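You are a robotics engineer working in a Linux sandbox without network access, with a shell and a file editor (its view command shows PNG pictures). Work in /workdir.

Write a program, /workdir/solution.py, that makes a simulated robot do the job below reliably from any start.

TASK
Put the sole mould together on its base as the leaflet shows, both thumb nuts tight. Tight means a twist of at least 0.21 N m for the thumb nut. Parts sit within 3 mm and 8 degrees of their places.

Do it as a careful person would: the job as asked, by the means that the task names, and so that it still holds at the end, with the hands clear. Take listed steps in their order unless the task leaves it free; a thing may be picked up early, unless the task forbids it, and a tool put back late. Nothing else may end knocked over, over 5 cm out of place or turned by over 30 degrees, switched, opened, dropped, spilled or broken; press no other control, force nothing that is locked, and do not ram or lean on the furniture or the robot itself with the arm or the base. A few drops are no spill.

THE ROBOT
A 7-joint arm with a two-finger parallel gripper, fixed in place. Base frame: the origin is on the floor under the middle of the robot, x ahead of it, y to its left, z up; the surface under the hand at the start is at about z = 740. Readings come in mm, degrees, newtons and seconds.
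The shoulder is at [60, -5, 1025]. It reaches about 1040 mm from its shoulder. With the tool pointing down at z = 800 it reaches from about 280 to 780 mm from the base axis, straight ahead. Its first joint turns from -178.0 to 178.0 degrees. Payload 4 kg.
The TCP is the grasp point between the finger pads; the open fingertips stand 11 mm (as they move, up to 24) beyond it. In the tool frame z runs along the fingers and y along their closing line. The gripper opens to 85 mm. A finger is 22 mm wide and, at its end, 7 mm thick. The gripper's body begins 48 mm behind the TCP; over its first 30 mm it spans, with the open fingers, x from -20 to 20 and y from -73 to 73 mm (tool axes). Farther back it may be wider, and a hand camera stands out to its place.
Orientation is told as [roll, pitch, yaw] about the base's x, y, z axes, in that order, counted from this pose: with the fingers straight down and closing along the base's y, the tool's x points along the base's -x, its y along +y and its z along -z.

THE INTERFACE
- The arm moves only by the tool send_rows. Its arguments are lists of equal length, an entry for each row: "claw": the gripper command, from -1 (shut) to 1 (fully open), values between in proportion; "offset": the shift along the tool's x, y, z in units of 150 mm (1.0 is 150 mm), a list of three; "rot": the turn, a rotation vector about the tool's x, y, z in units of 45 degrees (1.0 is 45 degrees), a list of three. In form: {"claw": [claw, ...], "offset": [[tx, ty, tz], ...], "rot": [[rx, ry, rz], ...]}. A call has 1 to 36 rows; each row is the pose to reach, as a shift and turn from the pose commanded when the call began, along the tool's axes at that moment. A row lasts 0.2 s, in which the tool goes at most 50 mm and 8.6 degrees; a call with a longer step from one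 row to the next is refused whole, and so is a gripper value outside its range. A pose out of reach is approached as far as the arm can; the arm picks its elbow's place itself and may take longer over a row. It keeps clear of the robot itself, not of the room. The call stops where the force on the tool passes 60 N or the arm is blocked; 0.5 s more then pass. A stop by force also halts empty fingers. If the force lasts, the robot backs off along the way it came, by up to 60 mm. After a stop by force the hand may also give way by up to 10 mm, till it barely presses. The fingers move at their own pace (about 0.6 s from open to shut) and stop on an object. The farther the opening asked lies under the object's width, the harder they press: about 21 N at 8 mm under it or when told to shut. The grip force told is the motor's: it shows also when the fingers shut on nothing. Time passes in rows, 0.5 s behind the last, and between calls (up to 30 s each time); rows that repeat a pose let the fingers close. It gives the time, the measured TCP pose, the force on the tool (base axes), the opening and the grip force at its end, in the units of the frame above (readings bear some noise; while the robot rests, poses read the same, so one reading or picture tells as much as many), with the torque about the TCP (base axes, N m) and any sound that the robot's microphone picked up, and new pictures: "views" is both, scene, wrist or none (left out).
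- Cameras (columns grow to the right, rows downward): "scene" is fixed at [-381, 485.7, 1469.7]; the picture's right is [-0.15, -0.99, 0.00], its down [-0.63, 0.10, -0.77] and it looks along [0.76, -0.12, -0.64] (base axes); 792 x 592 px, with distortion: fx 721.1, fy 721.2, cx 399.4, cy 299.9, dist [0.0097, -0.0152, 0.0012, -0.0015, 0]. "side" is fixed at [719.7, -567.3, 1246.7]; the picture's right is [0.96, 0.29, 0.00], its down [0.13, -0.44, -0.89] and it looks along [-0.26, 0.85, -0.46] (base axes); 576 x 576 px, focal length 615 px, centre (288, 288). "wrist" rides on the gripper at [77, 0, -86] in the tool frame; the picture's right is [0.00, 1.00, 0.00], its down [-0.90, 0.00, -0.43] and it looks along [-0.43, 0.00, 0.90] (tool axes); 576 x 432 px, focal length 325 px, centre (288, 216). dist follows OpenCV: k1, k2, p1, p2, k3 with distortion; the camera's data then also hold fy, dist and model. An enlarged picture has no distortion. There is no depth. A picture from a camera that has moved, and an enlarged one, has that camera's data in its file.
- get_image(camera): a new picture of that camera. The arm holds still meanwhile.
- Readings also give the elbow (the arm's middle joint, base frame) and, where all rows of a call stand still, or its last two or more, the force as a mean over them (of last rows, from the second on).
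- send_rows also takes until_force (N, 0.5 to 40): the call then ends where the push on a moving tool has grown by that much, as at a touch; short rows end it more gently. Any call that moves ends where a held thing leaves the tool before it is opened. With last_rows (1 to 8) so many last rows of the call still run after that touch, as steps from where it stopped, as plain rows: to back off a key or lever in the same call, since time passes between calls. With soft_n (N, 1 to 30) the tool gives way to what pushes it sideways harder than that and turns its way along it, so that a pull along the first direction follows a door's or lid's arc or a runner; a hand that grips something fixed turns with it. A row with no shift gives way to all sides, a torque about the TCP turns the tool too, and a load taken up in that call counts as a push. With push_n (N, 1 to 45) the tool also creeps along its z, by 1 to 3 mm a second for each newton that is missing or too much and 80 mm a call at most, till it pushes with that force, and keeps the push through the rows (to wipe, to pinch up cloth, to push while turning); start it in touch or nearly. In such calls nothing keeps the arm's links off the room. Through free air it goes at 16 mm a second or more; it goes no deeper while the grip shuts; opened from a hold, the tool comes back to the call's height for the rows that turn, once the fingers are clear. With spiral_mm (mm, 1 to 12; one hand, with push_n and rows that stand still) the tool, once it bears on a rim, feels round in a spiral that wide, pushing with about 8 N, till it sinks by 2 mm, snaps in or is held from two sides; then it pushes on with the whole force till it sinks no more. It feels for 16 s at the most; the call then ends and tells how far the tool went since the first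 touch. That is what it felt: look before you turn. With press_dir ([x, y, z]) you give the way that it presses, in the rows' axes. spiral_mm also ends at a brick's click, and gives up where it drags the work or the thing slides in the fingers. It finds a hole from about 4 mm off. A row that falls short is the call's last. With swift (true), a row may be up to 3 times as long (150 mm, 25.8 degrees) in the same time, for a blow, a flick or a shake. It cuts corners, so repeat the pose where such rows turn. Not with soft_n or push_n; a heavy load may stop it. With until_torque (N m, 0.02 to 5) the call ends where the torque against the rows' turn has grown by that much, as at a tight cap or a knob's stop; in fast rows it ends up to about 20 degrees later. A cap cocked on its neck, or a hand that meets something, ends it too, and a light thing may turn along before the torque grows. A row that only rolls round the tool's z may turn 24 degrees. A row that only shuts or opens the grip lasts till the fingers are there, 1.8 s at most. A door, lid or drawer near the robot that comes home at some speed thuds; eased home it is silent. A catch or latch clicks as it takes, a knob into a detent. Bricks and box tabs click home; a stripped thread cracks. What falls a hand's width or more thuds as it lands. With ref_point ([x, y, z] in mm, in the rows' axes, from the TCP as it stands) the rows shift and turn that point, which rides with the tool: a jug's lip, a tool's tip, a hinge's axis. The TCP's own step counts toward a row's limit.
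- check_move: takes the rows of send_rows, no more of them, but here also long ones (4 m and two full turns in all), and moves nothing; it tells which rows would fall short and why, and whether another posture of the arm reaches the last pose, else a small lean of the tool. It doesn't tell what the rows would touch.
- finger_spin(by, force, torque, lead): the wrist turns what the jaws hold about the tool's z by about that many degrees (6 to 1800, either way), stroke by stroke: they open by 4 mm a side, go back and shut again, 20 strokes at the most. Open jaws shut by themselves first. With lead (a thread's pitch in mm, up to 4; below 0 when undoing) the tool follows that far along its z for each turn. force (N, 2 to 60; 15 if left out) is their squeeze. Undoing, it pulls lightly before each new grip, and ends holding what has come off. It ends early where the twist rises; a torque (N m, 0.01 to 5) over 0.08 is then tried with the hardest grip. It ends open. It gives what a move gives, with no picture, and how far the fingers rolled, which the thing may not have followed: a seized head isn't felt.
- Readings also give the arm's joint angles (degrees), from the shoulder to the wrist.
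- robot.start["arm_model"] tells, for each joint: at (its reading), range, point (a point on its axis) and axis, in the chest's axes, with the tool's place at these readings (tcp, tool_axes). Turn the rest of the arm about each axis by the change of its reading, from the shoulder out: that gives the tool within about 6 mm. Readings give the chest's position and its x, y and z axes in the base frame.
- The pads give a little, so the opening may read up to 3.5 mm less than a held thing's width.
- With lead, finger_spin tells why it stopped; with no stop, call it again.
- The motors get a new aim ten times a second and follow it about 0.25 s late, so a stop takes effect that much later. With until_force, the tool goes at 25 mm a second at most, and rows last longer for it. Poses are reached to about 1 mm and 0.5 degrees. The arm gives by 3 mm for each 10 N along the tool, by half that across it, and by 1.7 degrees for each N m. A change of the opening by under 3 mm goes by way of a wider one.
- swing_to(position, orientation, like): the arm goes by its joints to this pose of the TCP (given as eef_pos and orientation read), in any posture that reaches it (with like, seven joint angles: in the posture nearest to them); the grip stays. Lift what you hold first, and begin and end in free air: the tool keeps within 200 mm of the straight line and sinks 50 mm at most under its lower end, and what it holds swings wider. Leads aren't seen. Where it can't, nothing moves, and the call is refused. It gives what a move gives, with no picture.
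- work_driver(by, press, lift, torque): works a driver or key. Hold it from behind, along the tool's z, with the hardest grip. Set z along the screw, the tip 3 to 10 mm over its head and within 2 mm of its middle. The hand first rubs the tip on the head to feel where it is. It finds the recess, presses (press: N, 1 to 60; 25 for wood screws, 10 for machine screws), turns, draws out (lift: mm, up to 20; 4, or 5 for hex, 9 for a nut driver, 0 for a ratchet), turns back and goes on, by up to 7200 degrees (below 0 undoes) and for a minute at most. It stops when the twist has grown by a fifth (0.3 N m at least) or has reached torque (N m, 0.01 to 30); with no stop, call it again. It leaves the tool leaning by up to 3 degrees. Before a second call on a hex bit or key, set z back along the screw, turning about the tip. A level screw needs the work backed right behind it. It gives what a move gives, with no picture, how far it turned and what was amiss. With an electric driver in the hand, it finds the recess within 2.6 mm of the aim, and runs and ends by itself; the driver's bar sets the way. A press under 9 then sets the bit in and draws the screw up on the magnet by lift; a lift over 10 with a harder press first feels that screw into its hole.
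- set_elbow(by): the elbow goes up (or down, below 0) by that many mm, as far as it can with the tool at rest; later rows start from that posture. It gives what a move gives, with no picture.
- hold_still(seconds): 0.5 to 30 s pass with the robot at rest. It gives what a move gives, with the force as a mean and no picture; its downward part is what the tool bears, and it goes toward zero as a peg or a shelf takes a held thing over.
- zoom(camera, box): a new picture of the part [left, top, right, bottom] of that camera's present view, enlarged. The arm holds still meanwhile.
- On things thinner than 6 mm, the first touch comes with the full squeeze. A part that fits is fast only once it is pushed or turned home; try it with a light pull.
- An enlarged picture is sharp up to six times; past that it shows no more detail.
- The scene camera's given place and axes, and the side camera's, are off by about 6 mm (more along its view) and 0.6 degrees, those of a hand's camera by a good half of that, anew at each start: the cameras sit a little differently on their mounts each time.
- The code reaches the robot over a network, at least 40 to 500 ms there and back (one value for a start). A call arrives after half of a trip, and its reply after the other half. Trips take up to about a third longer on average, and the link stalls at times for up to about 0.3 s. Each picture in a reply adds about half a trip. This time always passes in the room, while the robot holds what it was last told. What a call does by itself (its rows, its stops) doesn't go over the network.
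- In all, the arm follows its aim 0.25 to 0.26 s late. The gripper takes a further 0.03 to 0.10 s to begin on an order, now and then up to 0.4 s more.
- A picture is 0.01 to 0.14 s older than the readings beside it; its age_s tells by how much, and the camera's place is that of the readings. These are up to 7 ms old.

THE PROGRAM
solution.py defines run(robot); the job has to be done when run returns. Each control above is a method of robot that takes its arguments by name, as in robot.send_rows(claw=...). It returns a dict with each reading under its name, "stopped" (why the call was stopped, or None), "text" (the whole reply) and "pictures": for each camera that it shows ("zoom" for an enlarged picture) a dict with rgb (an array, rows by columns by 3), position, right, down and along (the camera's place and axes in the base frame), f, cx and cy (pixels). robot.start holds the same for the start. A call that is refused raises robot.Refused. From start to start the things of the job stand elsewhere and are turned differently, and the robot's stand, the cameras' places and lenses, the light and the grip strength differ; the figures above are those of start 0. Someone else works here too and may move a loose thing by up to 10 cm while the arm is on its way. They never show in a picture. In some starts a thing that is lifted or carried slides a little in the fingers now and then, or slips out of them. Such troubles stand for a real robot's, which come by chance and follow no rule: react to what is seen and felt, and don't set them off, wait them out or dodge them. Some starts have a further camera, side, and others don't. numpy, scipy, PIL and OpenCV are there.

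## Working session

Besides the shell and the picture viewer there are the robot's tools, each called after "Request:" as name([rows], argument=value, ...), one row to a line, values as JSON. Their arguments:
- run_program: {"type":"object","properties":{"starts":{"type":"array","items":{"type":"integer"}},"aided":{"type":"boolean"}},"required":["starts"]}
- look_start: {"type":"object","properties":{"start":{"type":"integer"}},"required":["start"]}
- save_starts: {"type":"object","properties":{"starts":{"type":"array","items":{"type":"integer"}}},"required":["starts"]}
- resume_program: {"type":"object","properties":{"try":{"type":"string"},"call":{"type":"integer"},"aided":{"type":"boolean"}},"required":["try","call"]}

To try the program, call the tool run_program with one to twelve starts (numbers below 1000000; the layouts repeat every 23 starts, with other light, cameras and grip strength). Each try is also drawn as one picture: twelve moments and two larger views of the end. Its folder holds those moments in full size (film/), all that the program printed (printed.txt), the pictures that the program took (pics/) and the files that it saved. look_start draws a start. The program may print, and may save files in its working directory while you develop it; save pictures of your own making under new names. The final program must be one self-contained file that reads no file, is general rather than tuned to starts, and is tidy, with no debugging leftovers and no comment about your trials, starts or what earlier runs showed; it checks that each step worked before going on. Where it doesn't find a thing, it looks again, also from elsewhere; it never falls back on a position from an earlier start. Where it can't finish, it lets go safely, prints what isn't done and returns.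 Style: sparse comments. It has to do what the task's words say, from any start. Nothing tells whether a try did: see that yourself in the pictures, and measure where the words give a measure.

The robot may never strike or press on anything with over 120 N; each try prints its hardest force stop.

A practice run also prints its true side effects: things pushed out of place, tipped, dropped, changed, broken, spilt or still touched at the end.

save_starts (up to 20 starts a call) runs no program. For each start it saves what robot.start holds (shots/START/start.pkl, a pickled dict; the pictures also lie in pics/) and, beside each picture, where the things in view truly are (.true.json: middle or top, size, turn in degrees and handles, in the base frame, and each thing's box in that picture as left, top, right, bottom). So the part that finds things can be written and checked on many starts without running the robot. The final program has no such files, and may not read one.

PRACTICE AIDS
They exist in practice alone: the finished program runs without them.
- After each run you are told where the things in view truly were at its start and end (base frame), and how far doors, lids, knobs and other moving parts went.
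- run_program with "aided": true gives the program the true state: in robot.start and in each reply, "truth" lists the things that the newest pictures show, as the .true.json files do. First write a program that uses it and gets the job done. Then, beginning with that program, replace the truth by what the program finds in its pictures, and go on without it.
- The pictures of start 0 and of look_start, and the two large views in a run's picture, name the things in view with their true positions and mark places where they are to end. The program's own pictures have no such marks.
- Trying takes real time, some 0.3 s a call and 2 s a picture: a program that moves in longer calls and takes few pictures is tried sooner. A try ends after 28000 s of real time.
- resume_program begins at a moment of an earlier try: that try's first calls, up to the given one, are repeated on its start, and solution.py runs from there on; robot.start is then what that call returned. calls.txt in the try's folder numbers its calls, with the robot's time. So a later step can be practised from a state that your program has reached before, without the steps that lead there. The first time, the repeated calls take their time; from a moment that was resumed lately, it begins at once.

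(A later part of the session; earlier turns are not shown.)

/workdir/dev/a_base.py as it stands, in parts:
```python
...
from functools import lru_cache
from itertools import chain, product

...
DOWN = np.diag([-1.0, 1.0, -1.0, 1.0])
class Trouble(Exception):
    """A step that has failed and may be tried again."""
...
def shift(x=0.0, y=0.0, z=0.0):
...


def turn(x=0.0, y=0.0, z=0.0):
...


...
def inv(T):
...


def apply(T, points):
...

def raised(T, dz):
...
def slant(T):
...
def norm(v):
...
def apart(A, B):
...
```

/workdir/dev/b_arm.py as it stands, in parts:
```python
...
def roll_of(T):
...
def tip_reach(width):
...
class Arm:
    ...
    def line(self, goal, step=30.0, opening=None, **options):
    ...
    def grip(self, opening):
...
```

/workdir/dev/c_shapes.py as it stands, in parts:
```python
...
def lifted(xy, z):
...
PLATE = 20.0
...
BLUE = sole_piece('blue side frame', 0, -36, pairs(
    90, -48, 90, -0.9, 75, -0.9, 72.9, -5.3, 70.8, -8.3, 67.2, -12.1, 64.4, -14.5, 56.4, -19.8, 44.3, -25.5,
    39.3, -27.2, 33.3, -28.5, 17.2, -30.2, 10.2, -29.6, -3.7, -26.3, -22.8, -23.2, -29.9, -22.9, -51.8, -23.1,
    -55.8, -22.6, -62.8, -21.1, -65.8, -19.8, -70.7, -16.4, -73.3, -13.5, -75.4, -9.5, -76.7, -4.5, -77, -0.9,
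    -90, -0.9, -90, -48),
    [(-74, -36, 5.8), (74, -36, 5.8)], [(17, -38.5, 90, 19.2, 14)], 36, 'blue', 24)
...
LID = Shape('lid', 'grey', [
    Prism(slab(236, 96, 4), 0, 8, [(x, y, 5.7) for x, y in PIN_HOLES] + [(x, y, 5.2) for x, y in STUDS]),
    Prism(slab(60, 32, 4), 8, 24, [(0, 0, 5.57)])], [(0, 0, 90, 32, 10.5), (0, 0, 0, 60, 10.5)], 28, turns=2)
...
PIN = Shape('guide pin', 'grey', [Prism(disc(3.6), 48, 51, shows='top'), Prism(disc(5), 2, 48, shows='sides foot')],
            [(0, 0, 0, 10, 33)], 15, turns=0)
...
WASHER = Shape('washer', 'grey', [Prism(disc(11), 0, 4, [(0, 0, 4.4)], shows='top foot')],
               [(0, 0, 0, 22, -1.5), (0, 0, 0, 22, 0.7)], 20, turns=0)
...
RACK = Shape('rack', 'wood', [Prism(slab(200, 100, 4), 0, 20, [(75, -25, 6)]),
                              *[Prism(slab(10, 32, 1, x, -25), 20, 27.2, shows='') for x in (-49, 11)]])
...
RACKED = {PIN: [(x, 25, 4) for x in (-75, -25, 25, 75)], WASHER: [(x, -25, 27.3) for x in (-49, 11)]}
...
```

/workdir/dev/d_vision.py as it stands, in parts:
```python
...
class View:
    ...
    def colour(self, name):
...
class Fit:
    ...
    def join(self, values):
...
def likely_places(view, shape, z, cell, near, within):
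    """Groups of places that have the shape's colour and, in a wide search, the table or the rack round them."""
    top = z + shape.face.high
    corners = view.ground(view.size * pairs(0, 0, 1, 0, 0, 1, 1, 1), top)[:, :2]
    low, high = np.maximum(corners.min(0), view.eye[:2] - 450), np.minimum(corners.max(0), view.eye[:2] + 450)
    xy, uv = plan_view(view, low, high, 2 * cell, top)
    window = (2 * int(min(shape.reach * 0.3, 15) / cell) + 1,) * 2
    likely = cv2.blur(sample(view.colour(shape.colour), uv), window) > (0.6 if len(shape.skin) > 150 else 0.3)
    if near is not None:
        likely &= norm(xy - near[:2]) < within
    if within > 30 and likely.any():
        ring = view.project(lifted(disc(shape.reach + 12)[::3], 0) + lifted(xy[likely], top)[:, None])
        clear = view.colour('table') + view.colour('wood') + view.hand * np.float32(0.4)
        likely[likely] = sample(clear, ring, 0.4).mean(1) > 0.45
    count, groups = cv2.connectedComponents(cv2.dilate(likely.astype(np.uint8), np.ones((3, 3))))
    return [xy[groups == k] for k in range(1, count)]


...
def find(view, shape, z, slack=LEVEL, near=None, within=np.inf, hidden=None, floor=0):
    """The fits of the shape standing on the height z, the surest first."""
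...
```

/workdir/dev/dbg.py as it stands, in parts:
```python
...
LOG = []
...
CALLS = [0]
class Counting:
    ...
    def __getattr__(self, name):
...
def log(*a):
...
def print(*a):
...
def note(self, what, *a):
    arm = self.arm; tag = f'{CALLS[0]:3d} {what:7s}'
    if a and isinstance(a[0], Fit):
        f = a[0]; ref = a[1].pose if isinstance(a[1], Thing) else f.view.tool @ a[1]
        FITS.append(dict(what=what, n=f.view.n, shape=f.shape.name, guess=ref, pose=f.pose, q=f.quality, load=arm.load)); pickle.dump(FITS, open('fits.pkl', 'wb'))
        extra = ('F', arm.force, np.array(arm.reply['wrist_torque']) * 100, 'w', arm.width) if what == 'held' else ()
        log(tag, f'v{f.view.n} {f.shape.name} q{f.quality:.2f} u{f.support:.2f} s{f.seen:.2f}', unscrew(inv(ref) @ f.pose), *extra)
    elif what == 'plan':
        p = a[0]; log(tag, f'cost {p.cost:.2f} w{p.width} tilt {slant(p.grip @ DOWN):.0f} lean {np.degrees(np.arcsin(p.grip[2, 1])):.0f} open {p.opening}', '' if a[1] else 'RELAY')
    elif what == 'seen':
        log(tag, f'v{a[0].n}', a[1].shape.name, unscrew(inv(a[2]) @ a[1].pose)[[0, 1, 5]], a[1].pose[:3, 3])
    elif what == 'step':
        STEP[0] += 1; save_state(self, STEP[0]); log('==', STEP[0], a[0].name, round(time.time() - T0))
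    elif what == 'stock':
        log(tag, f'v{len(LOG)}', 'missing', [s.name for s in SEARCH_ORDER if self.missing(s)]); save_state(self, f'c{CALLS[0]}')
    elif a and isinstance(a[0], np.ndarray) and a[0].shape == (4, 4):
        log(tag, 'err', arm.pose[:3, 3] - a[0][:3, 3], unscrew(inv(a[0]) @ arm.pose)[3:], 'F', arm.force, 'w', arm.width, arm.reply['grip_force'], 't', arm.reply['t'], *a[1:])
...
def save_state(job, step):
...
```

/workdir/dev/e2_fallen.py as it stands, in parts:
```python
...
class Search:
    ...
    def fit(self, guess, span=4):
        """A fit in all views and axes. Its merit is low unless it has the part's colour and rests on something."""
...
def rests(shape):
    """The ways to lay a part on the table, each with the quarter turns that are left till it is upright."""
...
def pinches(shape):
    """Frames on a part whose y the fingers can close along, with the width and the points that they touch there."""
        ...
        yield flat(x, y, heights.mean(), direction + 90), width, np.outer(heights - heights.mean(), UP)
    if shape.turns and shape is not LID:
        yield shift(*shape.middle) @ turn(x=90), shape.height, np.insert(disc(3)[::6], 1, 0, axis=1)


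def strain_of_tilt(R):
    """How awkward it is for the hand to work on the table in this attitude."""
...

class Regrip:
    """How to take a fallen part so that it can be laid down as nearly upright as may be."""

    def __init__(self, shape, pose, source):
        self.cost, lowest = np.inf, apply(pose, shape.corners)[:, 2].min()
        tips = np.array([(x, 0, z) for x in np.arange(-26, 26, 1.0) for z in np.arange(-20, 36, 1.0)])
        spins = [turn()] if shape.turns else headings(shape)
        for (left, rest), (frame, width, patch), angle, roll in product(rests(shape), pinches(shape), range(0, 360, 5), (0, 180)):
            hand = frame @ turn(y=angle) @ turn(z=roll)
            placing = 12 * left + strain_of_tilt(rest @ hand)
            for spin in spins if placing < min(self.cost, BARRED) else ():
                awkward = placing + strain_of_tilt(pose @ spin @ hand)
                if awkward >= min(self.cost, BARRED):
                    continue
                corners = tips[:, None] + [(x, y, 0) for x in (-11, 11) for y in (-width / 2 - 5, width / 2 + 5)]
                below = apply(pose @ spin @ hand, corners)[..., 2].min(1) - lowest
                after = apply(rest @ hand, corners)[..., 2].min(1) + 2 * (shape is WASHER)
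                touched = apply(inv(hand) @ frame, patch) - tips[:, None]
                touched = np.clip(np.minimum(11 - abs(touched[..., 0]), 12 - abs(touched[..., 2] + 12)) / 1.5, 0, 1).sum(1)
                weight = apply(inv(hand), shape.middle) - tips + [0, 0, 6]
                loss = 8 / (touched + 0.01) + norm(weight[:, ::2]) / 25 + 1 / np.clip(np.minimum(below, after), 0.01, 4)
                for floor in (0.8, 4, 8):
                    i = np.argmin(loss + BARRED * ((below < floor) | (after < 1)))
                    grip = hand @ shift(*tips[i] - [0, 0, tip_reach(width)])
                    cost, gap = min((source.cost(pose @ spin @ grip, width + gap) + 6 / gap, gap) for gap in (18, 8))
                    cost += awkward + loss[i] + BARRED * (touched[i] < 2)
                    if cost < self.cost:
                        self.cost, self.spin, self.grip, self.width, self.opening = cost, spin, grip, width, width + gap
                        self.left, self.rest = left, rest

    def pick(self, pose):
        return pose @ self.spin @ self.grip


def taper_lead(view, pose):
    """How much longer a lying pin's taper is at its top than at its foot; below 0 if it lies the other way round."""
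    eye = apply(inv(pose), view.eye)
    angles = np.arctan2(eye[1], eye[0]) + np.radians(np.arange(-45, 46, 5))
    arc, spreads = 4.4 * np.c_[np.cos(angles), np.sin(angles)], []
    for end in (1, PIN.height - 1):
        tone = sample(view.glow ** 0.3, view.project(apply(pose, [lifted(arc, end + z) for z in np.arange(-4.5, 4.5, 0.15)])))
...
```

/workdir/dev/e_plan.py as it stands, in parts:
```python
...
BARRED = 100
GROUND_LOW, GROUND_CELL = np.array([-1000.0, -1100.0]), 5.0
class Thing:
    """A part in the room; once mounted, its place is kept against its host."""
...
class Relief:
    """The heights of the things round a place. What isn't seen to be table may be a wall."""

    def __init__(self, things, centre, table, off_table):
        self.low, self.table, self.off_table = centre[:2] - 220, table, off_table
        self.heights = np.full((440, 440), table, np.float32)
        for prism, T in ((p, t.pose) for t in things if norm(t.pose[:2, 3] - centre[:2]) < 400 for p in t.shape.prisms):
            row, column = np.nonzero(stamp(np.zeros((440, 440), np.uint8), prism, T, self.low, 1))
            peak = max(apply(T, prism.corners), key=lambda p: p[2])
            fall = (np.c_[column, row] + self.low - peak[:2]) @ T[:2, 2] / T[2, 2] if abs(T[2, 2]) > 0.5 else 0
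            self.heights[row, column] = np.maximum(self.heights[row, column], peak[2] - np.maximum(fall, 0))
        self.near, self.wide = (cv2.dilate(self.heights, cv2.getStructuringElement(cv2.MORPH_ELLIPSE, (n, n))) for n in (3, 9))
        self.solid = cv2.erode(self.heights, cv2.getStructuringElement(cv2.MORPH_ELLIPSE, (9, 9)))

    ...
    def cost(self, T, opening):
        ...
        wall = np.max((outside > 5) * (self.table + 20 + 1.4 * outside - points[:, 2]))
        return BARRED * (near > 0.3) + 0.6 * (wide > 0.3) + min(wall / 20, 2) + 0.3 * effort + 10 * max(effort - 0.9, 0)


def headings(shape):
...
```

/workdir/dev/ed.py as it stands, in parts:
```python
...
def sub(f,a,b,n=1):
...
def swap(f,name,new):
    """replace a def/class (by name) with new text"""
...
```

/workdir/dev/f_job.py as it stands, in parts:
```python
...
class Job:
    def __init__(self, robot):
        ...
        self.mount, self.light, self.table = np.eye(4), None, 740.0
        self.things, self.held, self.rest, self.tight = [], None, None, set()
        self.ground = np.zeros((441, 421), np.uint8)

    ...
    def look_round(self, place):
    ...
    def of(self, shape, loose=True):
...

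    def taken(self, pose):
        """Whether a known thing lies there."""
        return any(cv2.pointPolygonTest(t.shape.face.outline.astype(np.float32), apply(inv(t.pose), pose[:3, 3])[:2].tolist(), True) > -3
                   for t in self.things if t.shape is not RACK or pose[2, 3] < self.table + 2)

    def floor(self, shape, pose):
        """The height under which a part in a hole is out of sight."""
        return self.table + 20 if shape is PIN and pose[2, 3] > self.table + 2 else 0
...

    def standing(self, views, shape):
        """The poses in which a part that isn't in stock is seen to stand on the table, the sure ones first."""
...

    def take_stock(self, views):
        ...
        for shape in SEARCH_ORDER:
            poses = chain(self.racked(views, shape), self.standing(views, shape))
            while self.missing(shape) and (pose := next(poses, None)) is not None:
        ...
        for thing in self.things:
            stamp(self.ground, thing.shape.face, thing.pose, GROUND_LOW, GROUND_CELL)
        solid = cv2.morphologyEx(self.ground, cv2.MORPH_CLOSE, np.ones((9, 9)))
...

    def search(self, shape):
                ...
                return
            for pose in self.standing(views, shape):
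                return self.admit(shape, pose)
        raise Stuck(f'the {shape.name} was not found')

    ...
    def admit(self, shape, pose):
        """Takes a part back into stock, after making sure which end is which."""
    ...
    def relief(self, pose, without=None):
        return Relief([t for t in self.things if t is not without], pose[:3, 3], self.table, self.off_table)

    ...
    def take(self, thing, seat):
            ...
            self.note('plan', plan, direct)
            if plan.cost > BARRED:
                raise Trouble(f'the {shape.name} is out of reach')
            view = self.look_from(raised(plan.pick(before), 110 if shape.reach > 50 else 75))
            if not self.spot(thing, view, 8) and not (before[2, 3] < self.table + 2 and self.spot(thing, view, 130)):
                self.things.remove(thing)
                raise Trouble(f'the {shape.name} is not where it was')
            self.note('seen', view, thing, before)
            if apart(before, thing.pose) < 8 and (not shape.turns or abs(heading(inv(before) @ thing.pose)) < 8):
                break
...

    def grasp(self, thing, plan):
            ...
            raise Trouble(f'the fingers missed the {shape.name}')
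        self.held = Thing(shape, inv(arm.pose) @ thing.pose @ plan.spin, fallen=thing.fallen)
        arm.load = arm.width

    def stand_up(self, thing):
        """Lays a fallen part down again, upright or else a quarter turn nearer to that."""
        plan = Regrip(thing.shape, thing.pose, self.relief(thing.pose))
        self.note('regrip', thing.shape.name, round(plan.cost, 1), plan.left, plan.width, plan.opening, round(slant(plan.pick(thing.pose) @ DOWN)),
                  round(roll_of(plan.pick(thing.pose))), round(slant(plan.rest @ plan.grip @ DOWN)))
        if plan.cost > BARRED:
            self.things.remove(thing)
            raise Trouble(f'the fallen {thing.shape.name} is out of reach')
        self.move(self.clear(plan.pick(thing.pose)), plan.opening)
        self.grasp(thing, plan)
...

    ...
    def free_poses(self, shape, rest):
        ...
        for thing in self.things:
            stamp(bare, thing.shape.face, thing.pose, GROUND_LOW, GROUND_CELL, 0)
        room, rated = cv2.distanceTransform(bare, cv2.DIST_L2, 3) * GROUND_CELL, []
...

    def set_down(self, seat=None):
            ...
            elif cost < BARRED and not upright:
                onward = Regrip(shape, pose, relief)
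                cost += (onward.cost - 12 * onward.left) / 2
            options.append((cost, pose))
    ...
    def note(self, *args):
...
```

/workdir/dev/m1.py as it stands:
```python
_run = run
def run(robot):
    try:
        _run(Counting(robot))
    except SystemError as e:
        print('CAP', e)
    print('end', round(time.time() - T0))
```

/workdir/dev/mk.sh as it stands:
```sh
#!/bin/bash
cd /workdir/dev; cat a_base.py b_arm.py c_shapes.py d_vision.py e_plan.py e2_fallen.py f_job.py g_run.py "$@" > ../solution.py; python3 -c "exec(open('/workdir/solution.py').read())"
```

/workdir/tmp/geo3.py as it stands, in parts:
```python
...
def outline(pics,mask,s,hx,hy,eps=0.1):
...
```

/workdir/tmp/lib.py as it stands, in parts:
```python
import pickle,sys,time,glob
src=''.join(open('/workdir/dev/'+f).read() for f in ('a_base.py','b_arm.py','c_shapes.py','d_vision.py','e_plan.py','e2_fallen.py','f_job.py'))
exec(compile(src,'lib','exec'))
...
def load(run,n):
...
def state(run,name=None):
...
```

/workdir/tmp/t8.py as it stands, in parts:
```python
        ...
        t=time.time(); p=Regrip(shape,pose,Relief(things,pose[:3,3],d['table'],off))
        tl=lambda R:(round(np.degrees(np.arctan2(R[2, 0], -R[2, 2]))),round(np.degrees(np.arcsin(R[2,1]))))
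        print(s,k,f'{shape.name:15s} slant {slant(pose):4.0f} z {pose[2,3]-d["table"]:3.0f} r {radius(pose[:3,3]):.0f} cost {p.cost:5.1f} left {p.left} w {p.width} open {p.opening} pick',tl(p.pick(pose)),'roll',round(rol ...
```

View /workdir/tmp/a.png

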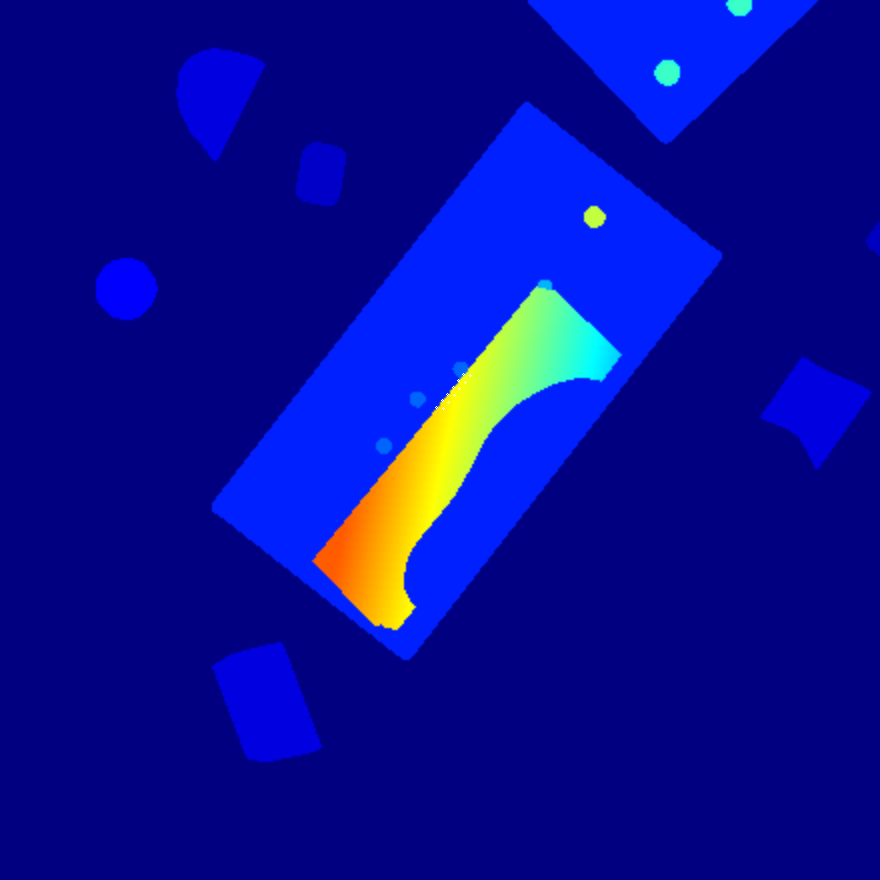

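```bash
cd /workdir/dev; cat > /tmp/x.py <<'E'
from ed import *
swap('e_plan.py','stamp','''
def layers(prism, T):
    """Flat polygons that make up a prism as it is seen from above."""
    if abs(T[2, 2]) < 0.5:
        corners = apply(T, prism.corners)
        return [lifted(cv2.convexHull(corners[:, :2].astype(np.float32))[:, 0], corners[:, 2].max())]
    return [apply(T, lifted(prism.outline, z)) for z in (prism.levels if slant(T) > 3 else [prism.high])]


def stamp(mask, polygons, low, cell, value=1):
    for polygon in polygons:
        cv2.fillPoly(mask, [np.round((polygon[:, :2] - low) * 8 / cell).astype(np.int32)], value, shift=3)
    return mask
''')
sub('e_plan.py','''        for prism, T in ((p, t.pose) for t in things if norm(t.pose[:2, 3] - centre[:2]) < 400 for p in t.shape.prisms):
            row, column = np.nonzero(stamp(np.zeros((440, 440), np.uint8), prism, T, self.low, 1))
            peak = max(apply(T, prism.corners), key=lambda p: p[2])
            fall = (np.c_[column, row] + self.low - peak[:2]) @ T[:2, 2] / T[2, 2] if abs(T[2, 2]) > 0.5 else 0
            self.heights[row, column] = np.maximum(self.heights[row, column], peak[2] - np.maximum(fall, 0))
''','''        for thing in (t for t in things if norm(t.pose[:2, 3] - centre[:2]) < 400):
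            axis = thing.pose[:3, 2]
            slope = axis[:2] / axis[2] if abs(axis[2]) >= 0.5 else np.zeros(2)
            for layer in (layer for prism in thing.shape.prisms for layer in layers(prism, thing.pose)):
                row, column = np.nonzero(stamp(np.zeros((440, 440), np.uint8), [layer], self.low, 1))
                top = layer[0, 2] - (np.c_[column, row] + self.low - layer[0, :2]) @ slope
                self.heights[row, column] = np.maximum(self.heights[row, column], top)
''')
sub('e_plan.py','''    def __init__(self, things, centre, table, off_table):
        self.low, self.table, self.off_table = centre[:2] - 220, table, off_table
''','''    def __init__(self, things, centre, table, off_table, fumbles):
        self.low, self.table, self.off_table, self.fumbles = centre[:2] - 220, table, off_table, fumbles
''')
sub('e_plan.py','''        return BARRED * (near > 0.3) + 0.6 * (wide > 0.3) + min(wall / 20, 2) + 0.3 * effort + 10 * max(effort - 0.9, 0)
''','''        tried = sum(apart(T, F) < 30 and abs(T[:3, 1] @ F[:3, 1]) > 0.9 and T[:3, 2] @ F[:3, 2] > 0.97 for F in self.fumbles)
        return BARRED * (near > 0.3) + 0.6 * (wide > 0.3) + min(wall / 20, 2) + 0.3 * effort + 10 * max(effort - 0.9, 0) + 1.5 * tried ** 2
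''')
sub('e_plan.py','''    """The heights of the things round a place. What isn't seen to be table may be a wall."""''',
'''    """The heights of the things round a place, and the grips that have failed. What isn't seen to be table may be a wall."""''')
sub('f_job.py','stamp(self.ground, thing.shape.face, thing.pose, GROUND_LOW, GROUND_CELL)','stamp(self.ground, layers(thing.shape.face, thing.pose), GROUND_LOW, GROUND_CELL)')
sub('f_job.py','stamp(bare, thing.shape.face, thing.pose, GROUND_LOW, GROUND_CELL, 0)','stamp(bare, layers(thing.shape.face, thing.pose), GROUND_LOW, GROUND_CELL, 0)')
sub('f_job.py','pose[:3, 3], self.table, self.off_table)','pose[:3, 3], self.table, self.off_table, self.fumbles)')
sub('f_job.py','''        self.things, self.held, self.rest, self.tight = [], None, None, set()
''','''        self.things, self.fumbles, self.held, self.rest, self.tight = [], [], None, None, set()
''')
sub('f_job.py','''        self.things.remove(thing)
        arm.line(raised(pick, 40), opening=plan.opening)
''','''        self.things.remove(thing)
        self.fumbles.append(pick)
        arm.line(raised(pick, 40), opening=plan.opening)
''')
sub('f_job.py','''        self.held = Thing(shape, inv(arm.pose) @ thing.pose @ plan.spin, fallen=thing.fallen)
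''','''        self.fumbles.pop()
        self.held = Thing(shape, inv(arm.pose) @ pick @ inv(plan.grip), fallen=thing.fallen)
''')
sub('f_job.py','Regrip(thing.shape, thing.pose, self.relief(thing.pose))','Regrip(thing.shape, thing.pose, self.relief(thing.pose), self.relief(thing.pose, thing))')
sub('f_job.py','Regrip(shape, pose, relief)','Regrip(shape, pose, relief, relief)')
swap('e2_fallen.py','Regrip','''
class Regrip:
    """How to take a fallen part so that it can be laid down as nearly upright as may be.

    The first relief is with the part and the second without it. The hand may lean less than the part, which
    then rights itself between the fingers.
    """

    def __init__(self, shape, pose, source, others):
        self.cost, lowest = np.inf, apply(pose, shape.corners)[:, 2].min()
        tips = np.array([(x, 0, z) for x in np.arange(-26, 26, 1.0) for z in np.arange(-20, 36, 1.0)])
        spins, options = [turn()] if shape.turns else headings(shape), []
        for (left, rest), pinch, angle, roll in product(rests(shape), pinches(shape), range(0, 360, 5), (0, 180)):
            hand = pinch[0] @ turn(y=angle) @ turn(z=roll)
            placing = 12 * left + strain_of_tilt(rest @ hand)
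            for spin in spins if placing < BARRED else ():
                T = pose @ spin @ hand
                lean = np.degrees(np.arctan2(T[2, 1], -T[2, 2]))
                for skew in {0, *np.clip(round(lean), [-10, -22], [10, 22])} if shape.turns and abs(lean) > 6 else (0,):
                    awkward = placing + strain_of_tilt(T @ turn(x=skew)) + abs(skew) / 4
                    options.append((awkward, left, rest, pinch, hand, spin, turn(x=skew)))
        for awkward, left, rest, (frame, width, patch), hand, spin, skew in sorted(options, key=lambda option: option[0]):
            if awkward + 1 > min(self.cost, BARRED):
                break
            corners = tips[:, None] + [(x, y, 0) for x in (-11, 11) for y in (-width / 2 - 5, width / 2 + 5)]
            below = apply(pose @ spin @ hand @ skew, corners)[..., 2].min(1) - lowest
            after = apply(rest @ hand, corners)[..., 2].min(1) + 2 * (shape is WASHER)
            touched = apply(inv(hand) @ frame, patch) - tips[:, None]
            touched = np.clip(np.minimum(11 - abs(touched[..., 0]), 12 - abs(touched[..., 2] + 12)) / 1.5, 0, 1).sum(1)
            weight = apply(inv(hand), shape.middle) - tips + [0, 0, 6]
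            loss = 8 / (touched + 0.01) + norm(weight[:, ::2]) / 25 + 1 / np.clip(np.minimum(below, after), 0.01, 4)
            for i in {np.argmin(loss + BARRED * ((below < floor) | (after < 1))) for floor in (0.8, 4, 8, 14)}:
                depth = shift(*tips[i] - [0, 0, tip_reach(width)])
                reach = spin @ hand @ skew @ depth
                cost, gap = min((source.cost(pose @ reach, width + gap) + 6 / gap, gap) for gap in (18, 8))
                cost += awkward + loss[i] + BARRED * (touched[i] < 2)
                if cost < self.cost and others.cost(pose @ reach, width + 2) < BARRED:
                    self.cost, self.reach, self.grip, self.width, self.opening = cost, reach, hand @ depth, width, width + gap
                    self.left, self.rest = left, rest

    def pick(self, pose):
        return pose @ self.reach
''')
sub('f_job.py','''        self.note('regrip', thing.shape.name, round(plan.cost, 1), plan.left, plan.width, plan.opening, round(slant(plan.pick(thing.pose) @ DOWN)),
                  round(roll_of(plan.pick(thing.pose))), round(slant(plan.rest @ plan.grip @ DOWN)))
        if plan.cost > BARRED:
            self.things.remove(thing)
            raise Trouble(f'the fallen {thing.shape.name} is out of reach')
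''','''        if plan.cost > BARRED:
            self.things.remove(thing)
            raise Trouble(f'the fallen {thing.shape.name} is out of reach')
        self.note('regrip', thing, plan)
''')
sub('f_job.py','cost += (onward.cost - 12 * onward.left) / 2','cost += onward.cost / 2 - 6 * onward.left if onward.cost < BARRED else 30')
sub('dbg.py','''    elif what == 'seen':''','''    elif what == 'regrip':
        t, p = a; log(tag, t.shape.name, f'cost {p.cost:.1f} left {p.left} w {p.width} open {p.opening} pick tilt {slant(p.pick(t.pose) @ DOWN):.0f} roll {roll_of(p.pick(t.pose)):.0f} put tilt {slant(p.rest @ p.grip @ DOWN):.0f}')
        pickle.dump(dict(pose=t.pose, shape=t.shape.name), open(f'regrip{CALLS[0]}.pkl', 'wb'))
    elif what == 'found':
        log(tag, f'v{len(LOG) - 1}', a[0], *[f'{m:.2f} {p} {s}' for m, p, s in a[1]]); save_state(self, f'f{CALLS[0]}')
    elif what == 'inspect':
        log(tag, f'v{len(LOG) - 1}', a[0], ' '.join(f'{m:.2f}' for m in a[1]), *a[2:])
    elif what == 'seen':''')
sub('d_vision.py',"clear = view.colour('table') + view.colour('wood') + view.hand * np.float32(0.4)","clear = view.colour('table') + view.colour('wood') + view.colour('navy') * (shape is PIN) + view.hand * np.float32(0.4)")
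swap('f_job.py','racked','''
    def votes(self, views, shape, T):
        """How many of the views show the shape standing at that place."""
        return sum(bool(find(view, shape, T[2, 3], near=T[:3, 3], within=4, floor=self.floor(shape, T))) for view in views)

    def racked(self, views, shape):
        """The slots of the rack that are seen to hold a part which isn't in stock."""
        for T in (rack.pose @ shift(*slot) for rack in self.of(RACK) for slot in RACKED.get(shape, ())):
            if not self.taken(T) and any(self.votes([view], shape, T) for view in views):
                yield T
''')
swap('f_job.py','standing','''
    def standing(self, views, shape, z):
        """The poses in which a part that isn't in stock is seen to stand on the height z, the sure ones first."""
        fits = []
        for view in views:
            fits += find(view, shape, z)
            yield from (fit.pose for fit in fits if fit.quality * fit.seen > 0.85 and not self.taken(fit.pose))
        yield from (fit.pose for fit in sorted(fits, key=lambda f: -f.quality * f.seen) if not self.taken(fit.pose))
''')
sub('f_job.py','self.standing(views, shape))','self.standing(views, shape, self.table))')
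sub('f_job.py','''            for pose in self.standing(views, shape):
                return self.admit(shape, pose)
''','''            for z in (self.table, self.table + PLATE) if shape is PIN else (self.table,):
                for pose in islice((T for T in self.standing(views, shape, z) if self.votes(views, shape, T) > 1), 2):
                    if self.votes(self.look_round(pose[:3, 3]), shape, pose) > 1:
                        return self.things.append(Thing(shape, pose)) if shape is PIN else self.admit(shape, pose)
''')
sub('a_base.py','chain, product','chain, islice, product')
swap('f_job.py','taken','''
    def taken(self, pose):
        """Whether a known thing fills that place."""
        return any(cv2.pointPolygonTest(prism.outline.astype(np.float32), point[:2].tolist(), True) > -3 and point[2] < prism.high - 2
                   for thing in self.things if thing.shape is not RACK or pose[2, 3] < self.table + 2
                   for point in [apply(inv(thing.pose), pose[:3, 3])] for prism in thing.shape.prisms)
''')
E
PYTHONPATH=. python3 /tmp/x.py && ./mk.sh dbg.py m1.py; cd ../tmp; sed -i 's/job.table=d\[.table.\];/job.table=d["table"]; job.fumbles=[];/' lib.py; sed -i 's/Relief(things,pose\[:3,3\],d\[.table.\],off))/Relief(things,pose[:3,3],d["table"],off,[]),Relief(things[:-1],pose[:3,3],d["table"],off,[]))/; s/^        tl=lambda/        if p.cost>1e3: print(s,k,shape.name,"BARRED"); continue\n        tl=lambda/' t8.py; export OMP_NUM_THREADS=1; cat > w3.py <<'E'
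from lib import *
job=state('025_start6'); job.things=[t for t in job.things if t.shape is not BLUE]
pose=pickle.load(open('fr.pkl','rb')); R0=job.relief(pose)
job.things.append(Thing(BLUE,pose)); R=job.relief(pose)
p=Regrip(BLUE,pose,R,R0); print(p.cost,slant(p.pick(pose)@DOWN),slant(p.rest@p.grip@DOWN), p.opening)
job=state('025_start3'); job.things=[t for t in job.things if not(t.shape is PIN and apart(t.pose,shift(553,239))<10)]
V=[load('025_start3',n) for n in (14,15,16)]
for z in (job.table,job.table+20):
    for T in job.standing(V,PIN,z): print(T[:3,3],job.votes(V,PIN,T))
E
python3 w3.py; python3 t8.py 14,16,17,18 | awk '{print}' | cut -c1-130 | awk '$0~/BARRED/ || $0~/left [12]/ || $0~/frame|lid|washer/'
```

```text
8.113729286571713 12.957533309090733 0.0 37.2
[233.05 563.03 739.1 ] 1
[409.66 494.44 759.1 ] 3
[409.66 494.44 759.1 ] 3
[409.94 494.06 759.1 ] 3
[409.66 494.44 759.1 ] 3
[409.94 494.06 759.1 ] 3
[410.12 493.45 759.1 ] 3
[409.94 494.06 759.1 ] 3
[410.12 493.45 759.1 ] 3
[409.66 494.44 759.1 ] 3
[419.17 571.91 759.1 ] 2
[416.76 568.3  759.1 ] 2
[330.19 407.59 759.1 ] 1
14 6 sprue bush      slant  178 z  45 r 489 cost  19.5 left 1 w 22 open 40 pick (-33, 0) roll -19 put (55, 0) 1.3s
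14 9 washer          slant   97 z  27 r 495 cost  15.0 left 1 w 22 open 40 pick (-2, -1) roll -5 put (5, 0) 0.8s
14 10 thumb nut       slant  179 z  16 r 531 cost  18.3 left 1 w 28 open 46 pick (54, 1) roll -71 put (-35, 0) 1.3s
14 11 blue side frame slant    8 z  12 r 498 cost   1.7 left 0 w 19.2 open 37.2 pick (8, -1) roll -75 put (0, 0) 0.3s
14 12 lid             slant   18 z  38 r 521 cost   2.2 left 0 w 60 open 78 pick (-3, -3) roll -33 put (15, 0) 0.4s
16 1 size plug       slant   90 z  27 r 477 cost  13.2 left 1 w 11.8 open 29.8 pick (0, 0) roll -10 put (0, 0) 0.7s
16 4 guide pin       slant  137 z  38 r 399 cost  18.4 left 1 w 10 open 28 pick (37, -4) roll 61 put (-10, 0) 2.3s
16 5 heel insert     slant  167 z  36 r 548 cost  27.4 left 2 w 40.5 open 58.5 pick (-6, -6) roll -17 put (5, 0) 0.5s
16 9 ball insert     slant  180 z  12 r 566 cost  20.7 left 1 w 54.7 open 72.7 pick (-35, 0) roll -59 put (55, -7) 0.3s
16 10 washer          slant    0 z   0 r 536 cost   5.6 left 0 w 22 open 40 pick (0, 0) roll -63 put (0, 0) 5.1s
16 12 blue side frame slant   16 z  27 r 503 cost   5.1 left 0 w 19.2 open 37.2 pick (11, -15) roll -64 put (5, 0) 0.4s
17 1 size plug       slant   90 z  26 r 536 cost  14.2 left 1 w 11.8 open 19.8 pick (0, 0) roll 102 put (0, 0) 0.9s
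17 2 guide pin       slant   90 z   7 r 441 cost  13.2 left 1 w 10 open 28 pick (0, 0) roll -34 put (0, 0) 0.9s
17 6 sprue bush      slant  178 z  26 r 356 cost  19.3 left 1 w 22 open 40 pick (-33, 0) roll -38 put (55, 0) 1.6s
17 9 washer          slant    1 z  20 r 555 cost   5.0 left 0 w 22 open 40 pick (1, 0) roll -111 put (0, 0) 5.4s
17 11 blue side frame slant    8 z  32 r 505 cost   1.6 left 0 w 19.2 open 37.2 pick (8, 0) roll -102 put (0, 0) 0.3s
17 12 lid             slant   18 z  37 r 597 cost   2.9 left 0 w 32 open 50 pick (-18, 0) roll 7 put (0, 0) 0.4s
18 2 guide pin       slant   90 z  27 r 629 cost 119.1 left 1 w 10 open 28 pick (10, 0) roll -53 put (10, 0) 6.7s
18 6 toe insert      slant  165 z  35 r 642 cost  27.9 left 2 w 52.2 open 70.2 pick (-2, 10) roll 25 put (10, 0) 0.4s
18 8 washer          slant    1 z   0 r 562 cost   5.1 left 0 w 22 open 40 pick (1, 0) roll 79 put (0, 0) 9.2s
18 10 blue side frame slant    7 z  36 r 643 cost   2.4 left 0 w 19.2 open 37.2 pick (4, 5) roll -103 put (0, 0) 0.3s
18 11 lid             slant   19 z  44 r 707 cost   5.6 left 0 w 60 open 78 pick (15, -13) roll 36 put (30, 0) 1.2s
```

```bash
cd /workdir/dev; cat > /tmp/x.py <<'E'
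from ed import *
sub('e2_fallen.py','    if shape.turns and shape is not LID:','    if shape is not LID:')
sub('f_job.py','if self.votes(self.look_round(pose[:3, 3]), shape, pose) > 1:','if self.votes(self.look_round(pose[:3, 3]), shape, pose) > 1 + (shape is PIN):')
E
PYTHONPATH=. python3 /tmp/x.py; cat > e11.py <<'E'
class Dropping(Counting):
    pending = False
    def __init__(self, robot):
        Counting.__init__(self, robot); self.rng = np.random.default_rng(int(abs(robot.start['eef_pos'][0]) * 10) + SEED)
        self.steps = set(self.rng.choice(CHOICE, COUNT, replace=False).tolist()); log('drops at', sorted(self.steps))
    def send_rows(self, **k):
        send = Counting.__getattr__(self, 'send_rows')
        if Dropping.pending and len(k['claw']) > 9:
            Dropping.pending = False; self.steps.discard(STEP[0])
            r = min(int(self.rng.integers(7, 17)), len(k['claw'])); w = min(1, (Dropping.width + 14) / 42.5 - 1)
            a = send(claw=k['claw'][:r - 2] + [w] * 2, offset=k['offset'][:r], rot=k['rot'][:r], views='none')
            log('   DROP', a['eef_pos'])
            return send(claw=[-1] * 3, offset=[[0, 0, 0]] * 3, rot=[[0, 0, 0]] * 3, views='none')
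        return send(**k)
_take = Job.take
def take(self, thing, seat):
    out = _take(self, thing, seat)
    Dropping.pending = STEP[0] in self.robot.steps; Dropping.width = self.arm.width
    return out
Job.take = take
_admit = Job.admit
def admit(self, shape, pose):
    _admit(self, shape, pose); t = self.things[-1]
    log('   admit', shape.name, apply(t.pose, shape.middle), 'slant', round(slant(t.pose)), 'fallen', t.fallen)
Job.admit = admit
_run = run
def run(robot):
    try:
        _run(Dropping(robot))
    except SystemError as e:
        print('CAP', e)
    print('end', round(time.time() - T0))
SEED, COUNT, CHOICE = 0, 6, list(range(18))
E
./mk.sh dbg.py e11.py; cd ../tmp; OMP_NUM_THREADS=1 python3 t8.py 18 | cut -c1-130 | head -3
```

```text
18 0 heel core       slant    1 z  19 r 673 cost   2.3 left 0 w 27.6 open 45.6 pick (1, 0) roll -11 put (0, 0) 0.4s
18 1 size plug       slant   72 z   0 r 500 cost   8.7 left 0 w 11.8 open 29.8 pick (-27, -5) roll -47 put (45, 0) 1.6s
18 2 guide pin       slant   90 z  27 r 629 cost  14.2 left 1 w 51 open 69 pick (0, 0) roll 38 put (0, 0) 1.8s
```

Request:
run_program(starts=[7,12,5,9])

```text
start 7: the program ran to its end; ended at 2433 s after 1113 calls; force stops 0; side effects: sm nut1 is still touched; picture: runs/026_start7/film.png
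truly, at the start (base frame, mm): mould base middle [364.0, 501.0, 776.0], turned 0.0 degrees; heel insert middle [239.0, 350.0, 746.0], turned 121.0 degrees; waist insert middle [343.0, 387.0, 746.0], turned 27.0 degrees; ball insert middle [351.0, 629.0, 746.0], turned 116.0 degrees; toe insert middle [453.0, 345.0, 746.0], turned -31.0 degrees; heel core middle [272.0, 405.0, 744.0], turned -179.0 degrees; size plug middle [133.0, 420.0, 750.0], turned -154.0 degrees; guide pin middle [558.0, 433.0, 769.0], turned -9.0 degrees; guide pin middle [607.0, 425.0, 769.0], turned -9.0 degrees; guide pin middle [656.0, 417.0, 769.0], turned -9.0 degrees; guide pin middle [706.0, 409.0, 769.0], turned -9.0 degrees; side frame middle [-43.0, 387.0, 752.0], turned -170.0 degrees; side frame middle [20.0, 649.0, 752.0], turned -35.0 degrees; mould lid middle [674.0, 599.0, 752.0], turned -32.0 degrees; sprue bush middle [726.0, 295.0, 753.0], turned 117.0 degrees; washer middle [574.0, 380.0, 769.0], turned -9.0 degrees
truly, at the end (base frame, mm): mould base middle [364.0, 501.0, 776.0], turned 0.0 degrees; heel insert middle [309.0, 499.0, 766.0], turned 1.0 degrees; waist insert middle [349.0, 498.0, 766.0], turned 0.0 degrees; ball insert middle [386.0, 501.0, 766.0], turned 0.0 degrees; toe insert middle [422.0, 503.0, 766.0], turned 0.0 degrees; heel core middle [310.0, 499.0, 776.0], turned 0.0 degrees; size plug middle [350.0, 499.0, 770.0], turned 99.0 degrees; guide pin middle [290.0, 465.0, 770.0], turned 15.0 degrees; guide pin middle [290.0, 537.0, 770.0], turned 59.0 degrees; guide pin middle [438.0, 465.0, 770.0], turned -76.0 degrees; guide pin middle [438.0, 537.0, 770.0], turned -121.0 degrees; side frame middle [365.0, 476.0, 772.0], turned 0.0 degrees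; side frame middle [364.0, 526.0, 772.0], turned 0.0 degrees; mould lid middle [365.0, 501.0, 796.0], turned 0.0 degrees; sprue bush middle [365.0, 501.0, 806.0], turned 176.0 degrees; washer middle [261.0, 501.0, 795.0], turned -100.0 degrees
33 Trying again: the part slipped out of the fingers.
54 Trying again: the part slipped out of the fingers.
199 Trying again: the part slipped out of the fingers.
220 Trying again: the part slipped out of the fingers.
258 Trying again: the part slipped out of the fingers.
412 Trying again: no grip takes the size plug to its seat.
478 Trying again: the part slipped out of the fingers.
554 Trying again: the part slipped out of the fingers.
689 Trying again: the part slipped out of the fingers.
744 Trying again: the part slipped out of the fingers.
960 Trying again: the part slipped out of the fingers.
1113 CAP cap
1113 end 4505

start 12: the program ran to its end; ended at 3461 s after 1326 calls; force stops 0; side effects: none; picture: runs/026_start12/film.png
truly, at the start (base frame, mm): mould base middle [352.0, 497.0, 776.0], turned -46.0 degrees; heel insert middle [472.0, 177.0, 746.0], turned -93.0 degrees; waist insert middle [265.0, 319.0, 746.0], turned 122.0 degrees; ball insert middle [11.0, 757.0, 746.0], turned -42.0 degrees; toe insert middle [505.0, 506.0, 746.0], turned -47.0 degrees; heel core middle [399.0, 598.0, 744.0], turned -171.0 degrees; size plug middle [370.0, 336.0, 750.0], turned -71.0 degrees; guide pin middle [519.0, 381.0, 769.0], turned -65.0 degrees; guide pin middle [541.0, 336.0, 769.0], turned -65.0 degrees; guide pin middle [562.0, 291.0, 769.0], turned -65.0 degrees; guide pin middle [583.0, 246.0, 769.0], turned -65.0 degrees; side frame middle [96.0, 580.0, 752.0], turned -77.0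 degrees; side frame middle [222.0, 791.0, 752.0], turned -65.0 degrees; mould lid middle [686.0, 360.0, 752.0], turned 136.0 degrees; sprue bush middle [648.0, 72.0, 753.0], turned 156.0 degrees; washer middle [485.0, 338.0, 769.0], turned -65.0 degrees
truly, at the end (base frame, mm): mould base middle [352.0, 497.0, 776.0], turned -46.0 degrees; heel insert middle [312.0, 536.0, 766.0], turned -46.0 degrees; waist insert middle [339.0, 506.0, 766.0], turned -46.0 degrees; ball insert middle [367.0, 482.0, 766.0], turned -46.0 degrees; toe insert middle [394.0, 457.0, 766.0], turned -46.0 degrees; heel core middle [313.0, 535.0, 776.0], turned -46.0 degrees; size plug middle [236.0, 437.0, 746.0], turned 128.0 degrees; guide pin middle [519.0, 381.0, 769.0], turned -65.0 degrees; guide pin middle [541.0, 336.0, 769.0], turned -65.0 degrees; guide pin middle [562.0, 291.0, 769.0], turned -65.0 degrees; guide pin middle [583.0, 246.0, 769.0], turned -65.0 degrees; side frame middle [96.0, 580.0, 752.0], turned -77.0 degrees; side frame middle [222.0, 791.0, 752.0], turned -65.0 degrees; mould lid middle [686.0, 360.0, 752.0], turned 136.0 degrees; sprue bush middle [648.0, 72.0, 753.0], turned 156.0 degrees; washer middle [485.0, 338.0, 769.0], turned -65.0 degrees
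22 Looking again: the base is not in sight.
54 Looking again: the base is not seen clearly.
130 Trying again: the part slipped out of the fingers.
205 Trying again: the part slipped out of the fingers.
224 Trying again: the fingers missed the toe insert.
313 Trying again: the part slipped out of the fingers.
338 Trying again: the part slipped out of the fingers.
497 Trying again: no grip takes the size plug to its seat.
634 Trying again: no grip takes the size plug to its seat.
776 Trying again: no grip takes the size plug to its seat.
914 Trying again: no grip takes the size plug to its seat.
1051 Trying again: no grip takes the size plug to its seat.
1188 Trying again: no grip takes the size plug to its seat.
1326 Trying again: no grip takes the size plug to its seat.
1326 CAP cap
1326 end 4502

start 5: the program ran to its end; ended at 204 s after 99 calls; force stops 0; side effects: none; picture: runs/026_start5/film.png
truly, at the start (base frame, mm): mould base middle [554.0, 235.0, 776.0], turned -27.0 degrees; heel insert middle [387.0, 183.0, 746.0], turned 66.0 degrees; waist insert middle [543.0, -27.0, 746.0], turned 77.0 degrees; ball insert middle [153.0, 477.0, 746.0], turned -170.0 degrees; toe insert middle [491.0, 448.0, 746.0], turned -74.0 degrees; heel core middle [236.0, 368.0, 744.0], turned -59.0 degrees; size plug middle [442.0, 169.0, 750.0], turned -120.0 degrees; guide pin middle [668.0, 39.0, 769.0], turned -45.0 degrees; guide pin middle [704.0, 3.0, 769.0], turned -45.0 degrees; guide pin middle [739.0, -32.0, 769.0], turned -45.0 degrees; guide pin middle [774.0, -67.0, 769.0], turned -45.0 degrees; side frame middle [279.0, 405.0, 752.0], turned -45.0 degrees; side frame middle [448.0, 568.0, 752.0], turned 68.0 degrees; mould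 lid middle [896.0, 92.0, 752.0], turned -115.0 degrees; sprue bush middle [762.0, -211.0, 753.0], turned 81.0 degrees; washer middle [651.0, -14.0, 769.0], turned -45.0 degrees
truly, at the end (base frame, mm): mould base middle [554.0, 235.0, 776.0], turned -27.0 degrees; heel insert middle [505.0, 258.0, 766.0], turned -27.0 degrees; waist insert middle [540.0, 239.0, 766.0], turned -27.0 degrees; ball insert middle [153.0, 477.0, 746.0], turned -170.0 degrees; toe insert middle [462.0, 502.0, 746.0], turned 15.0 degrees; heel core middle [236.0, 368.0, 744.0], turned -59.0 degrees; size plug middle [442.0, 169.0, 750.0], turned -120.0 degrees; guide pin middle [668.0, 39.0, 769.0], turned -45.0 degrees; guide pin middle [704.0, 3.0, 769.0], turned -45.0 degrees; guide pin middle [739.0, -32.0, 769.0], turned -45.0 degrees; guide pin middle [774.0, -67.0, 769.0], turned -45.0 degrees; side frame middle [279.0, 405.0, 752.0], turned -45.0 degrees; side frame middle [448.0, 568.0, 752.0], turned 68.0 degrees; mould lid middle [896.0, 92.0, 752.0], turned -115.0 degrees; sprue bush middle [762.0, -211.0, 753.0], turned 81.0 degrees; washer middle [651.0, -14.0, 769.0], turned -45.0 degrees
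73 Trying again: the part slipped out of the fingers.
87 Trying again: the toe insert is out of reach.
88 Trying again: the toe insert is out of reach.
89 Trying again: the toe insert is out of reach.
90 Trying again: the toe insert is out of reach.
91 Trying again: the toe insert is out of reach.
92 Trying again: the toe insert is out of reach.
93 Trying again: the toe insert is out of reach.
94 Trying again: the toe insert is out of reach.
95 Trying again: the toe insert is out of reach.
96 Trying again: the toe insert is out of reach.
97 Trying again: the toe insert is out of reach.
97 Giving up: a step has failed time and again.
99 Not done: putting in the toe insert, putting in the ball insert, putting in the heel core, putting in the size plug, putting in the guide pin, putting in the blue side frame, putting in the red side frame, putting in the lid, putting in the sprue bush, putting in the washer, putting in the thumb nut, tightening the thumb nuts.
99 end 350

start 9: the program ran to its end; ended at 722 s after 297 calls; force stops 0; side effects: none; picture: runs/026_start9/film.png
truly, at the start (base frame, mm): mould base middle [477.0, 393.0, 776.0], turned -133.0 degrees; heel insert middle [470.0, 150.0, 746.0], turned 165.0 degrees; waist insert middle [391.0, 47.0, 746.0], turned 113.0 degrees; ball insert middle [318.0, 438.0, 746.0], turned -154.0 degrees; toe insert middle [171.0, 356.0, 746.0], turned -149.0 degrees; heel core middle [344.0, 512.0, 744.0], turned 142.0 degrees; size plug middle [352.0, 111.0, 750.0], turned -95.0 degrees; guide pin middle [602.0, 113.0, 769.0], turned -53.0 degrees; guide pin middle [632.0, 73.0, 769.0], turned -53.0 degrees; guide pin middle [661.0, 33.0, 769.0], turned -53.0 degrees; guide pin middle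 [691.0, -7.0, 769.0], turned -53.0 degrees; side frame middle [134.0, 569.0, 752.0], turned 119.0 degrees; side frame middle [395.0, 680.0, 752.0], turned -149.0 degrees; mould lid middle [694.0, 244.0, 752.0], turned 158.0 degrees; sprue bush middle [546.0, -54.0, 753.0], turned 59.0 degrees; washer middle [577.0, 63.0, 769.0], turned -53.0 degrees
truly, at the end (base frame, mm): mould base middle [477.0, 393.0, 776.0], turned -133.0 degrees; heel insert middle [513.0, 434.0, 766.0], turned -133.0 degrees; waist insert middle [485.0, 406.0, 766.0], turned -134.0 degrees; ball insert middle [318.0, 438.0, 746.0], turned -154.0 degrees; toe insert middle [376.0, 406.0, 746.0], turned 138.0 degrees; heel core middle [344.0, 512.0, 744.0], turned 142.0 degrees; size plug middle [352.0, 111.0, 750.0], turned -95.0 degrees; guide pin middle [602.0, 113.0, 769.0], turned -53.0 degrees; guide pin middle [632.0, 73.0, 769.0], turned -53.0 degrees; guide pin middle [661.0, 33.0, 769.0], turned -53.0 degrees; guide pin middle [691.0, -7.0, 769.0], turned -53.0 degrees; side frame middle [134.0, 569.0, 752.0], turned 119.0 degrees; side frame middle [395.0, 680.0, 752.0], turned -149.0 degrees; mould lid middle [694.0, 244.0, 752.0], turned 158.0 degrees; sprue bush middle [546.0, -54.0, 753.0], turned 59.0 degrees; washer middle [577.0, 63.0, 769.0], turned -53.0 degrees
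41 Trying again: the part slipped out of the fingers.
111 Trying again: the part slipped out of the fingers.
150 Trying again: the part slipped out of the fingers.
164 Trying again: the fallen toe insert is out of reach.
177 Trying again: the fallen toe insert is out of reach.
190 Trying again: the fallen toe insert is out of reach.
203 Trying again: the fallen toe insert is out of reach.
216 Trying again: the fallen toe insert is out of reach.
229 Trying again: the fallen toe insert is out of reach.
243 Trying again: the fallen toe insert is out of reach.
256 Trying again: the fallen toe insert is out of reach.
269 Trying again: the fallen toe insert is out of reach.
282 Trying again: the fallen toe insert is out of reach.
295 Trying again: the fallen toe insert is out of reach.
295 Giving up: a step has failed time and again.
297 Not done: putting in the toe insert, putting in the ball insert, putting in the heel core, putting in the size plug, putting in the guide pin, putting in the blue side frame, putting in the red side frame, putting in the lid, putting in the sprue bush, putting in the washer, putting in the thumb nut, tightening the thumb nuts.
297 end 1039
```

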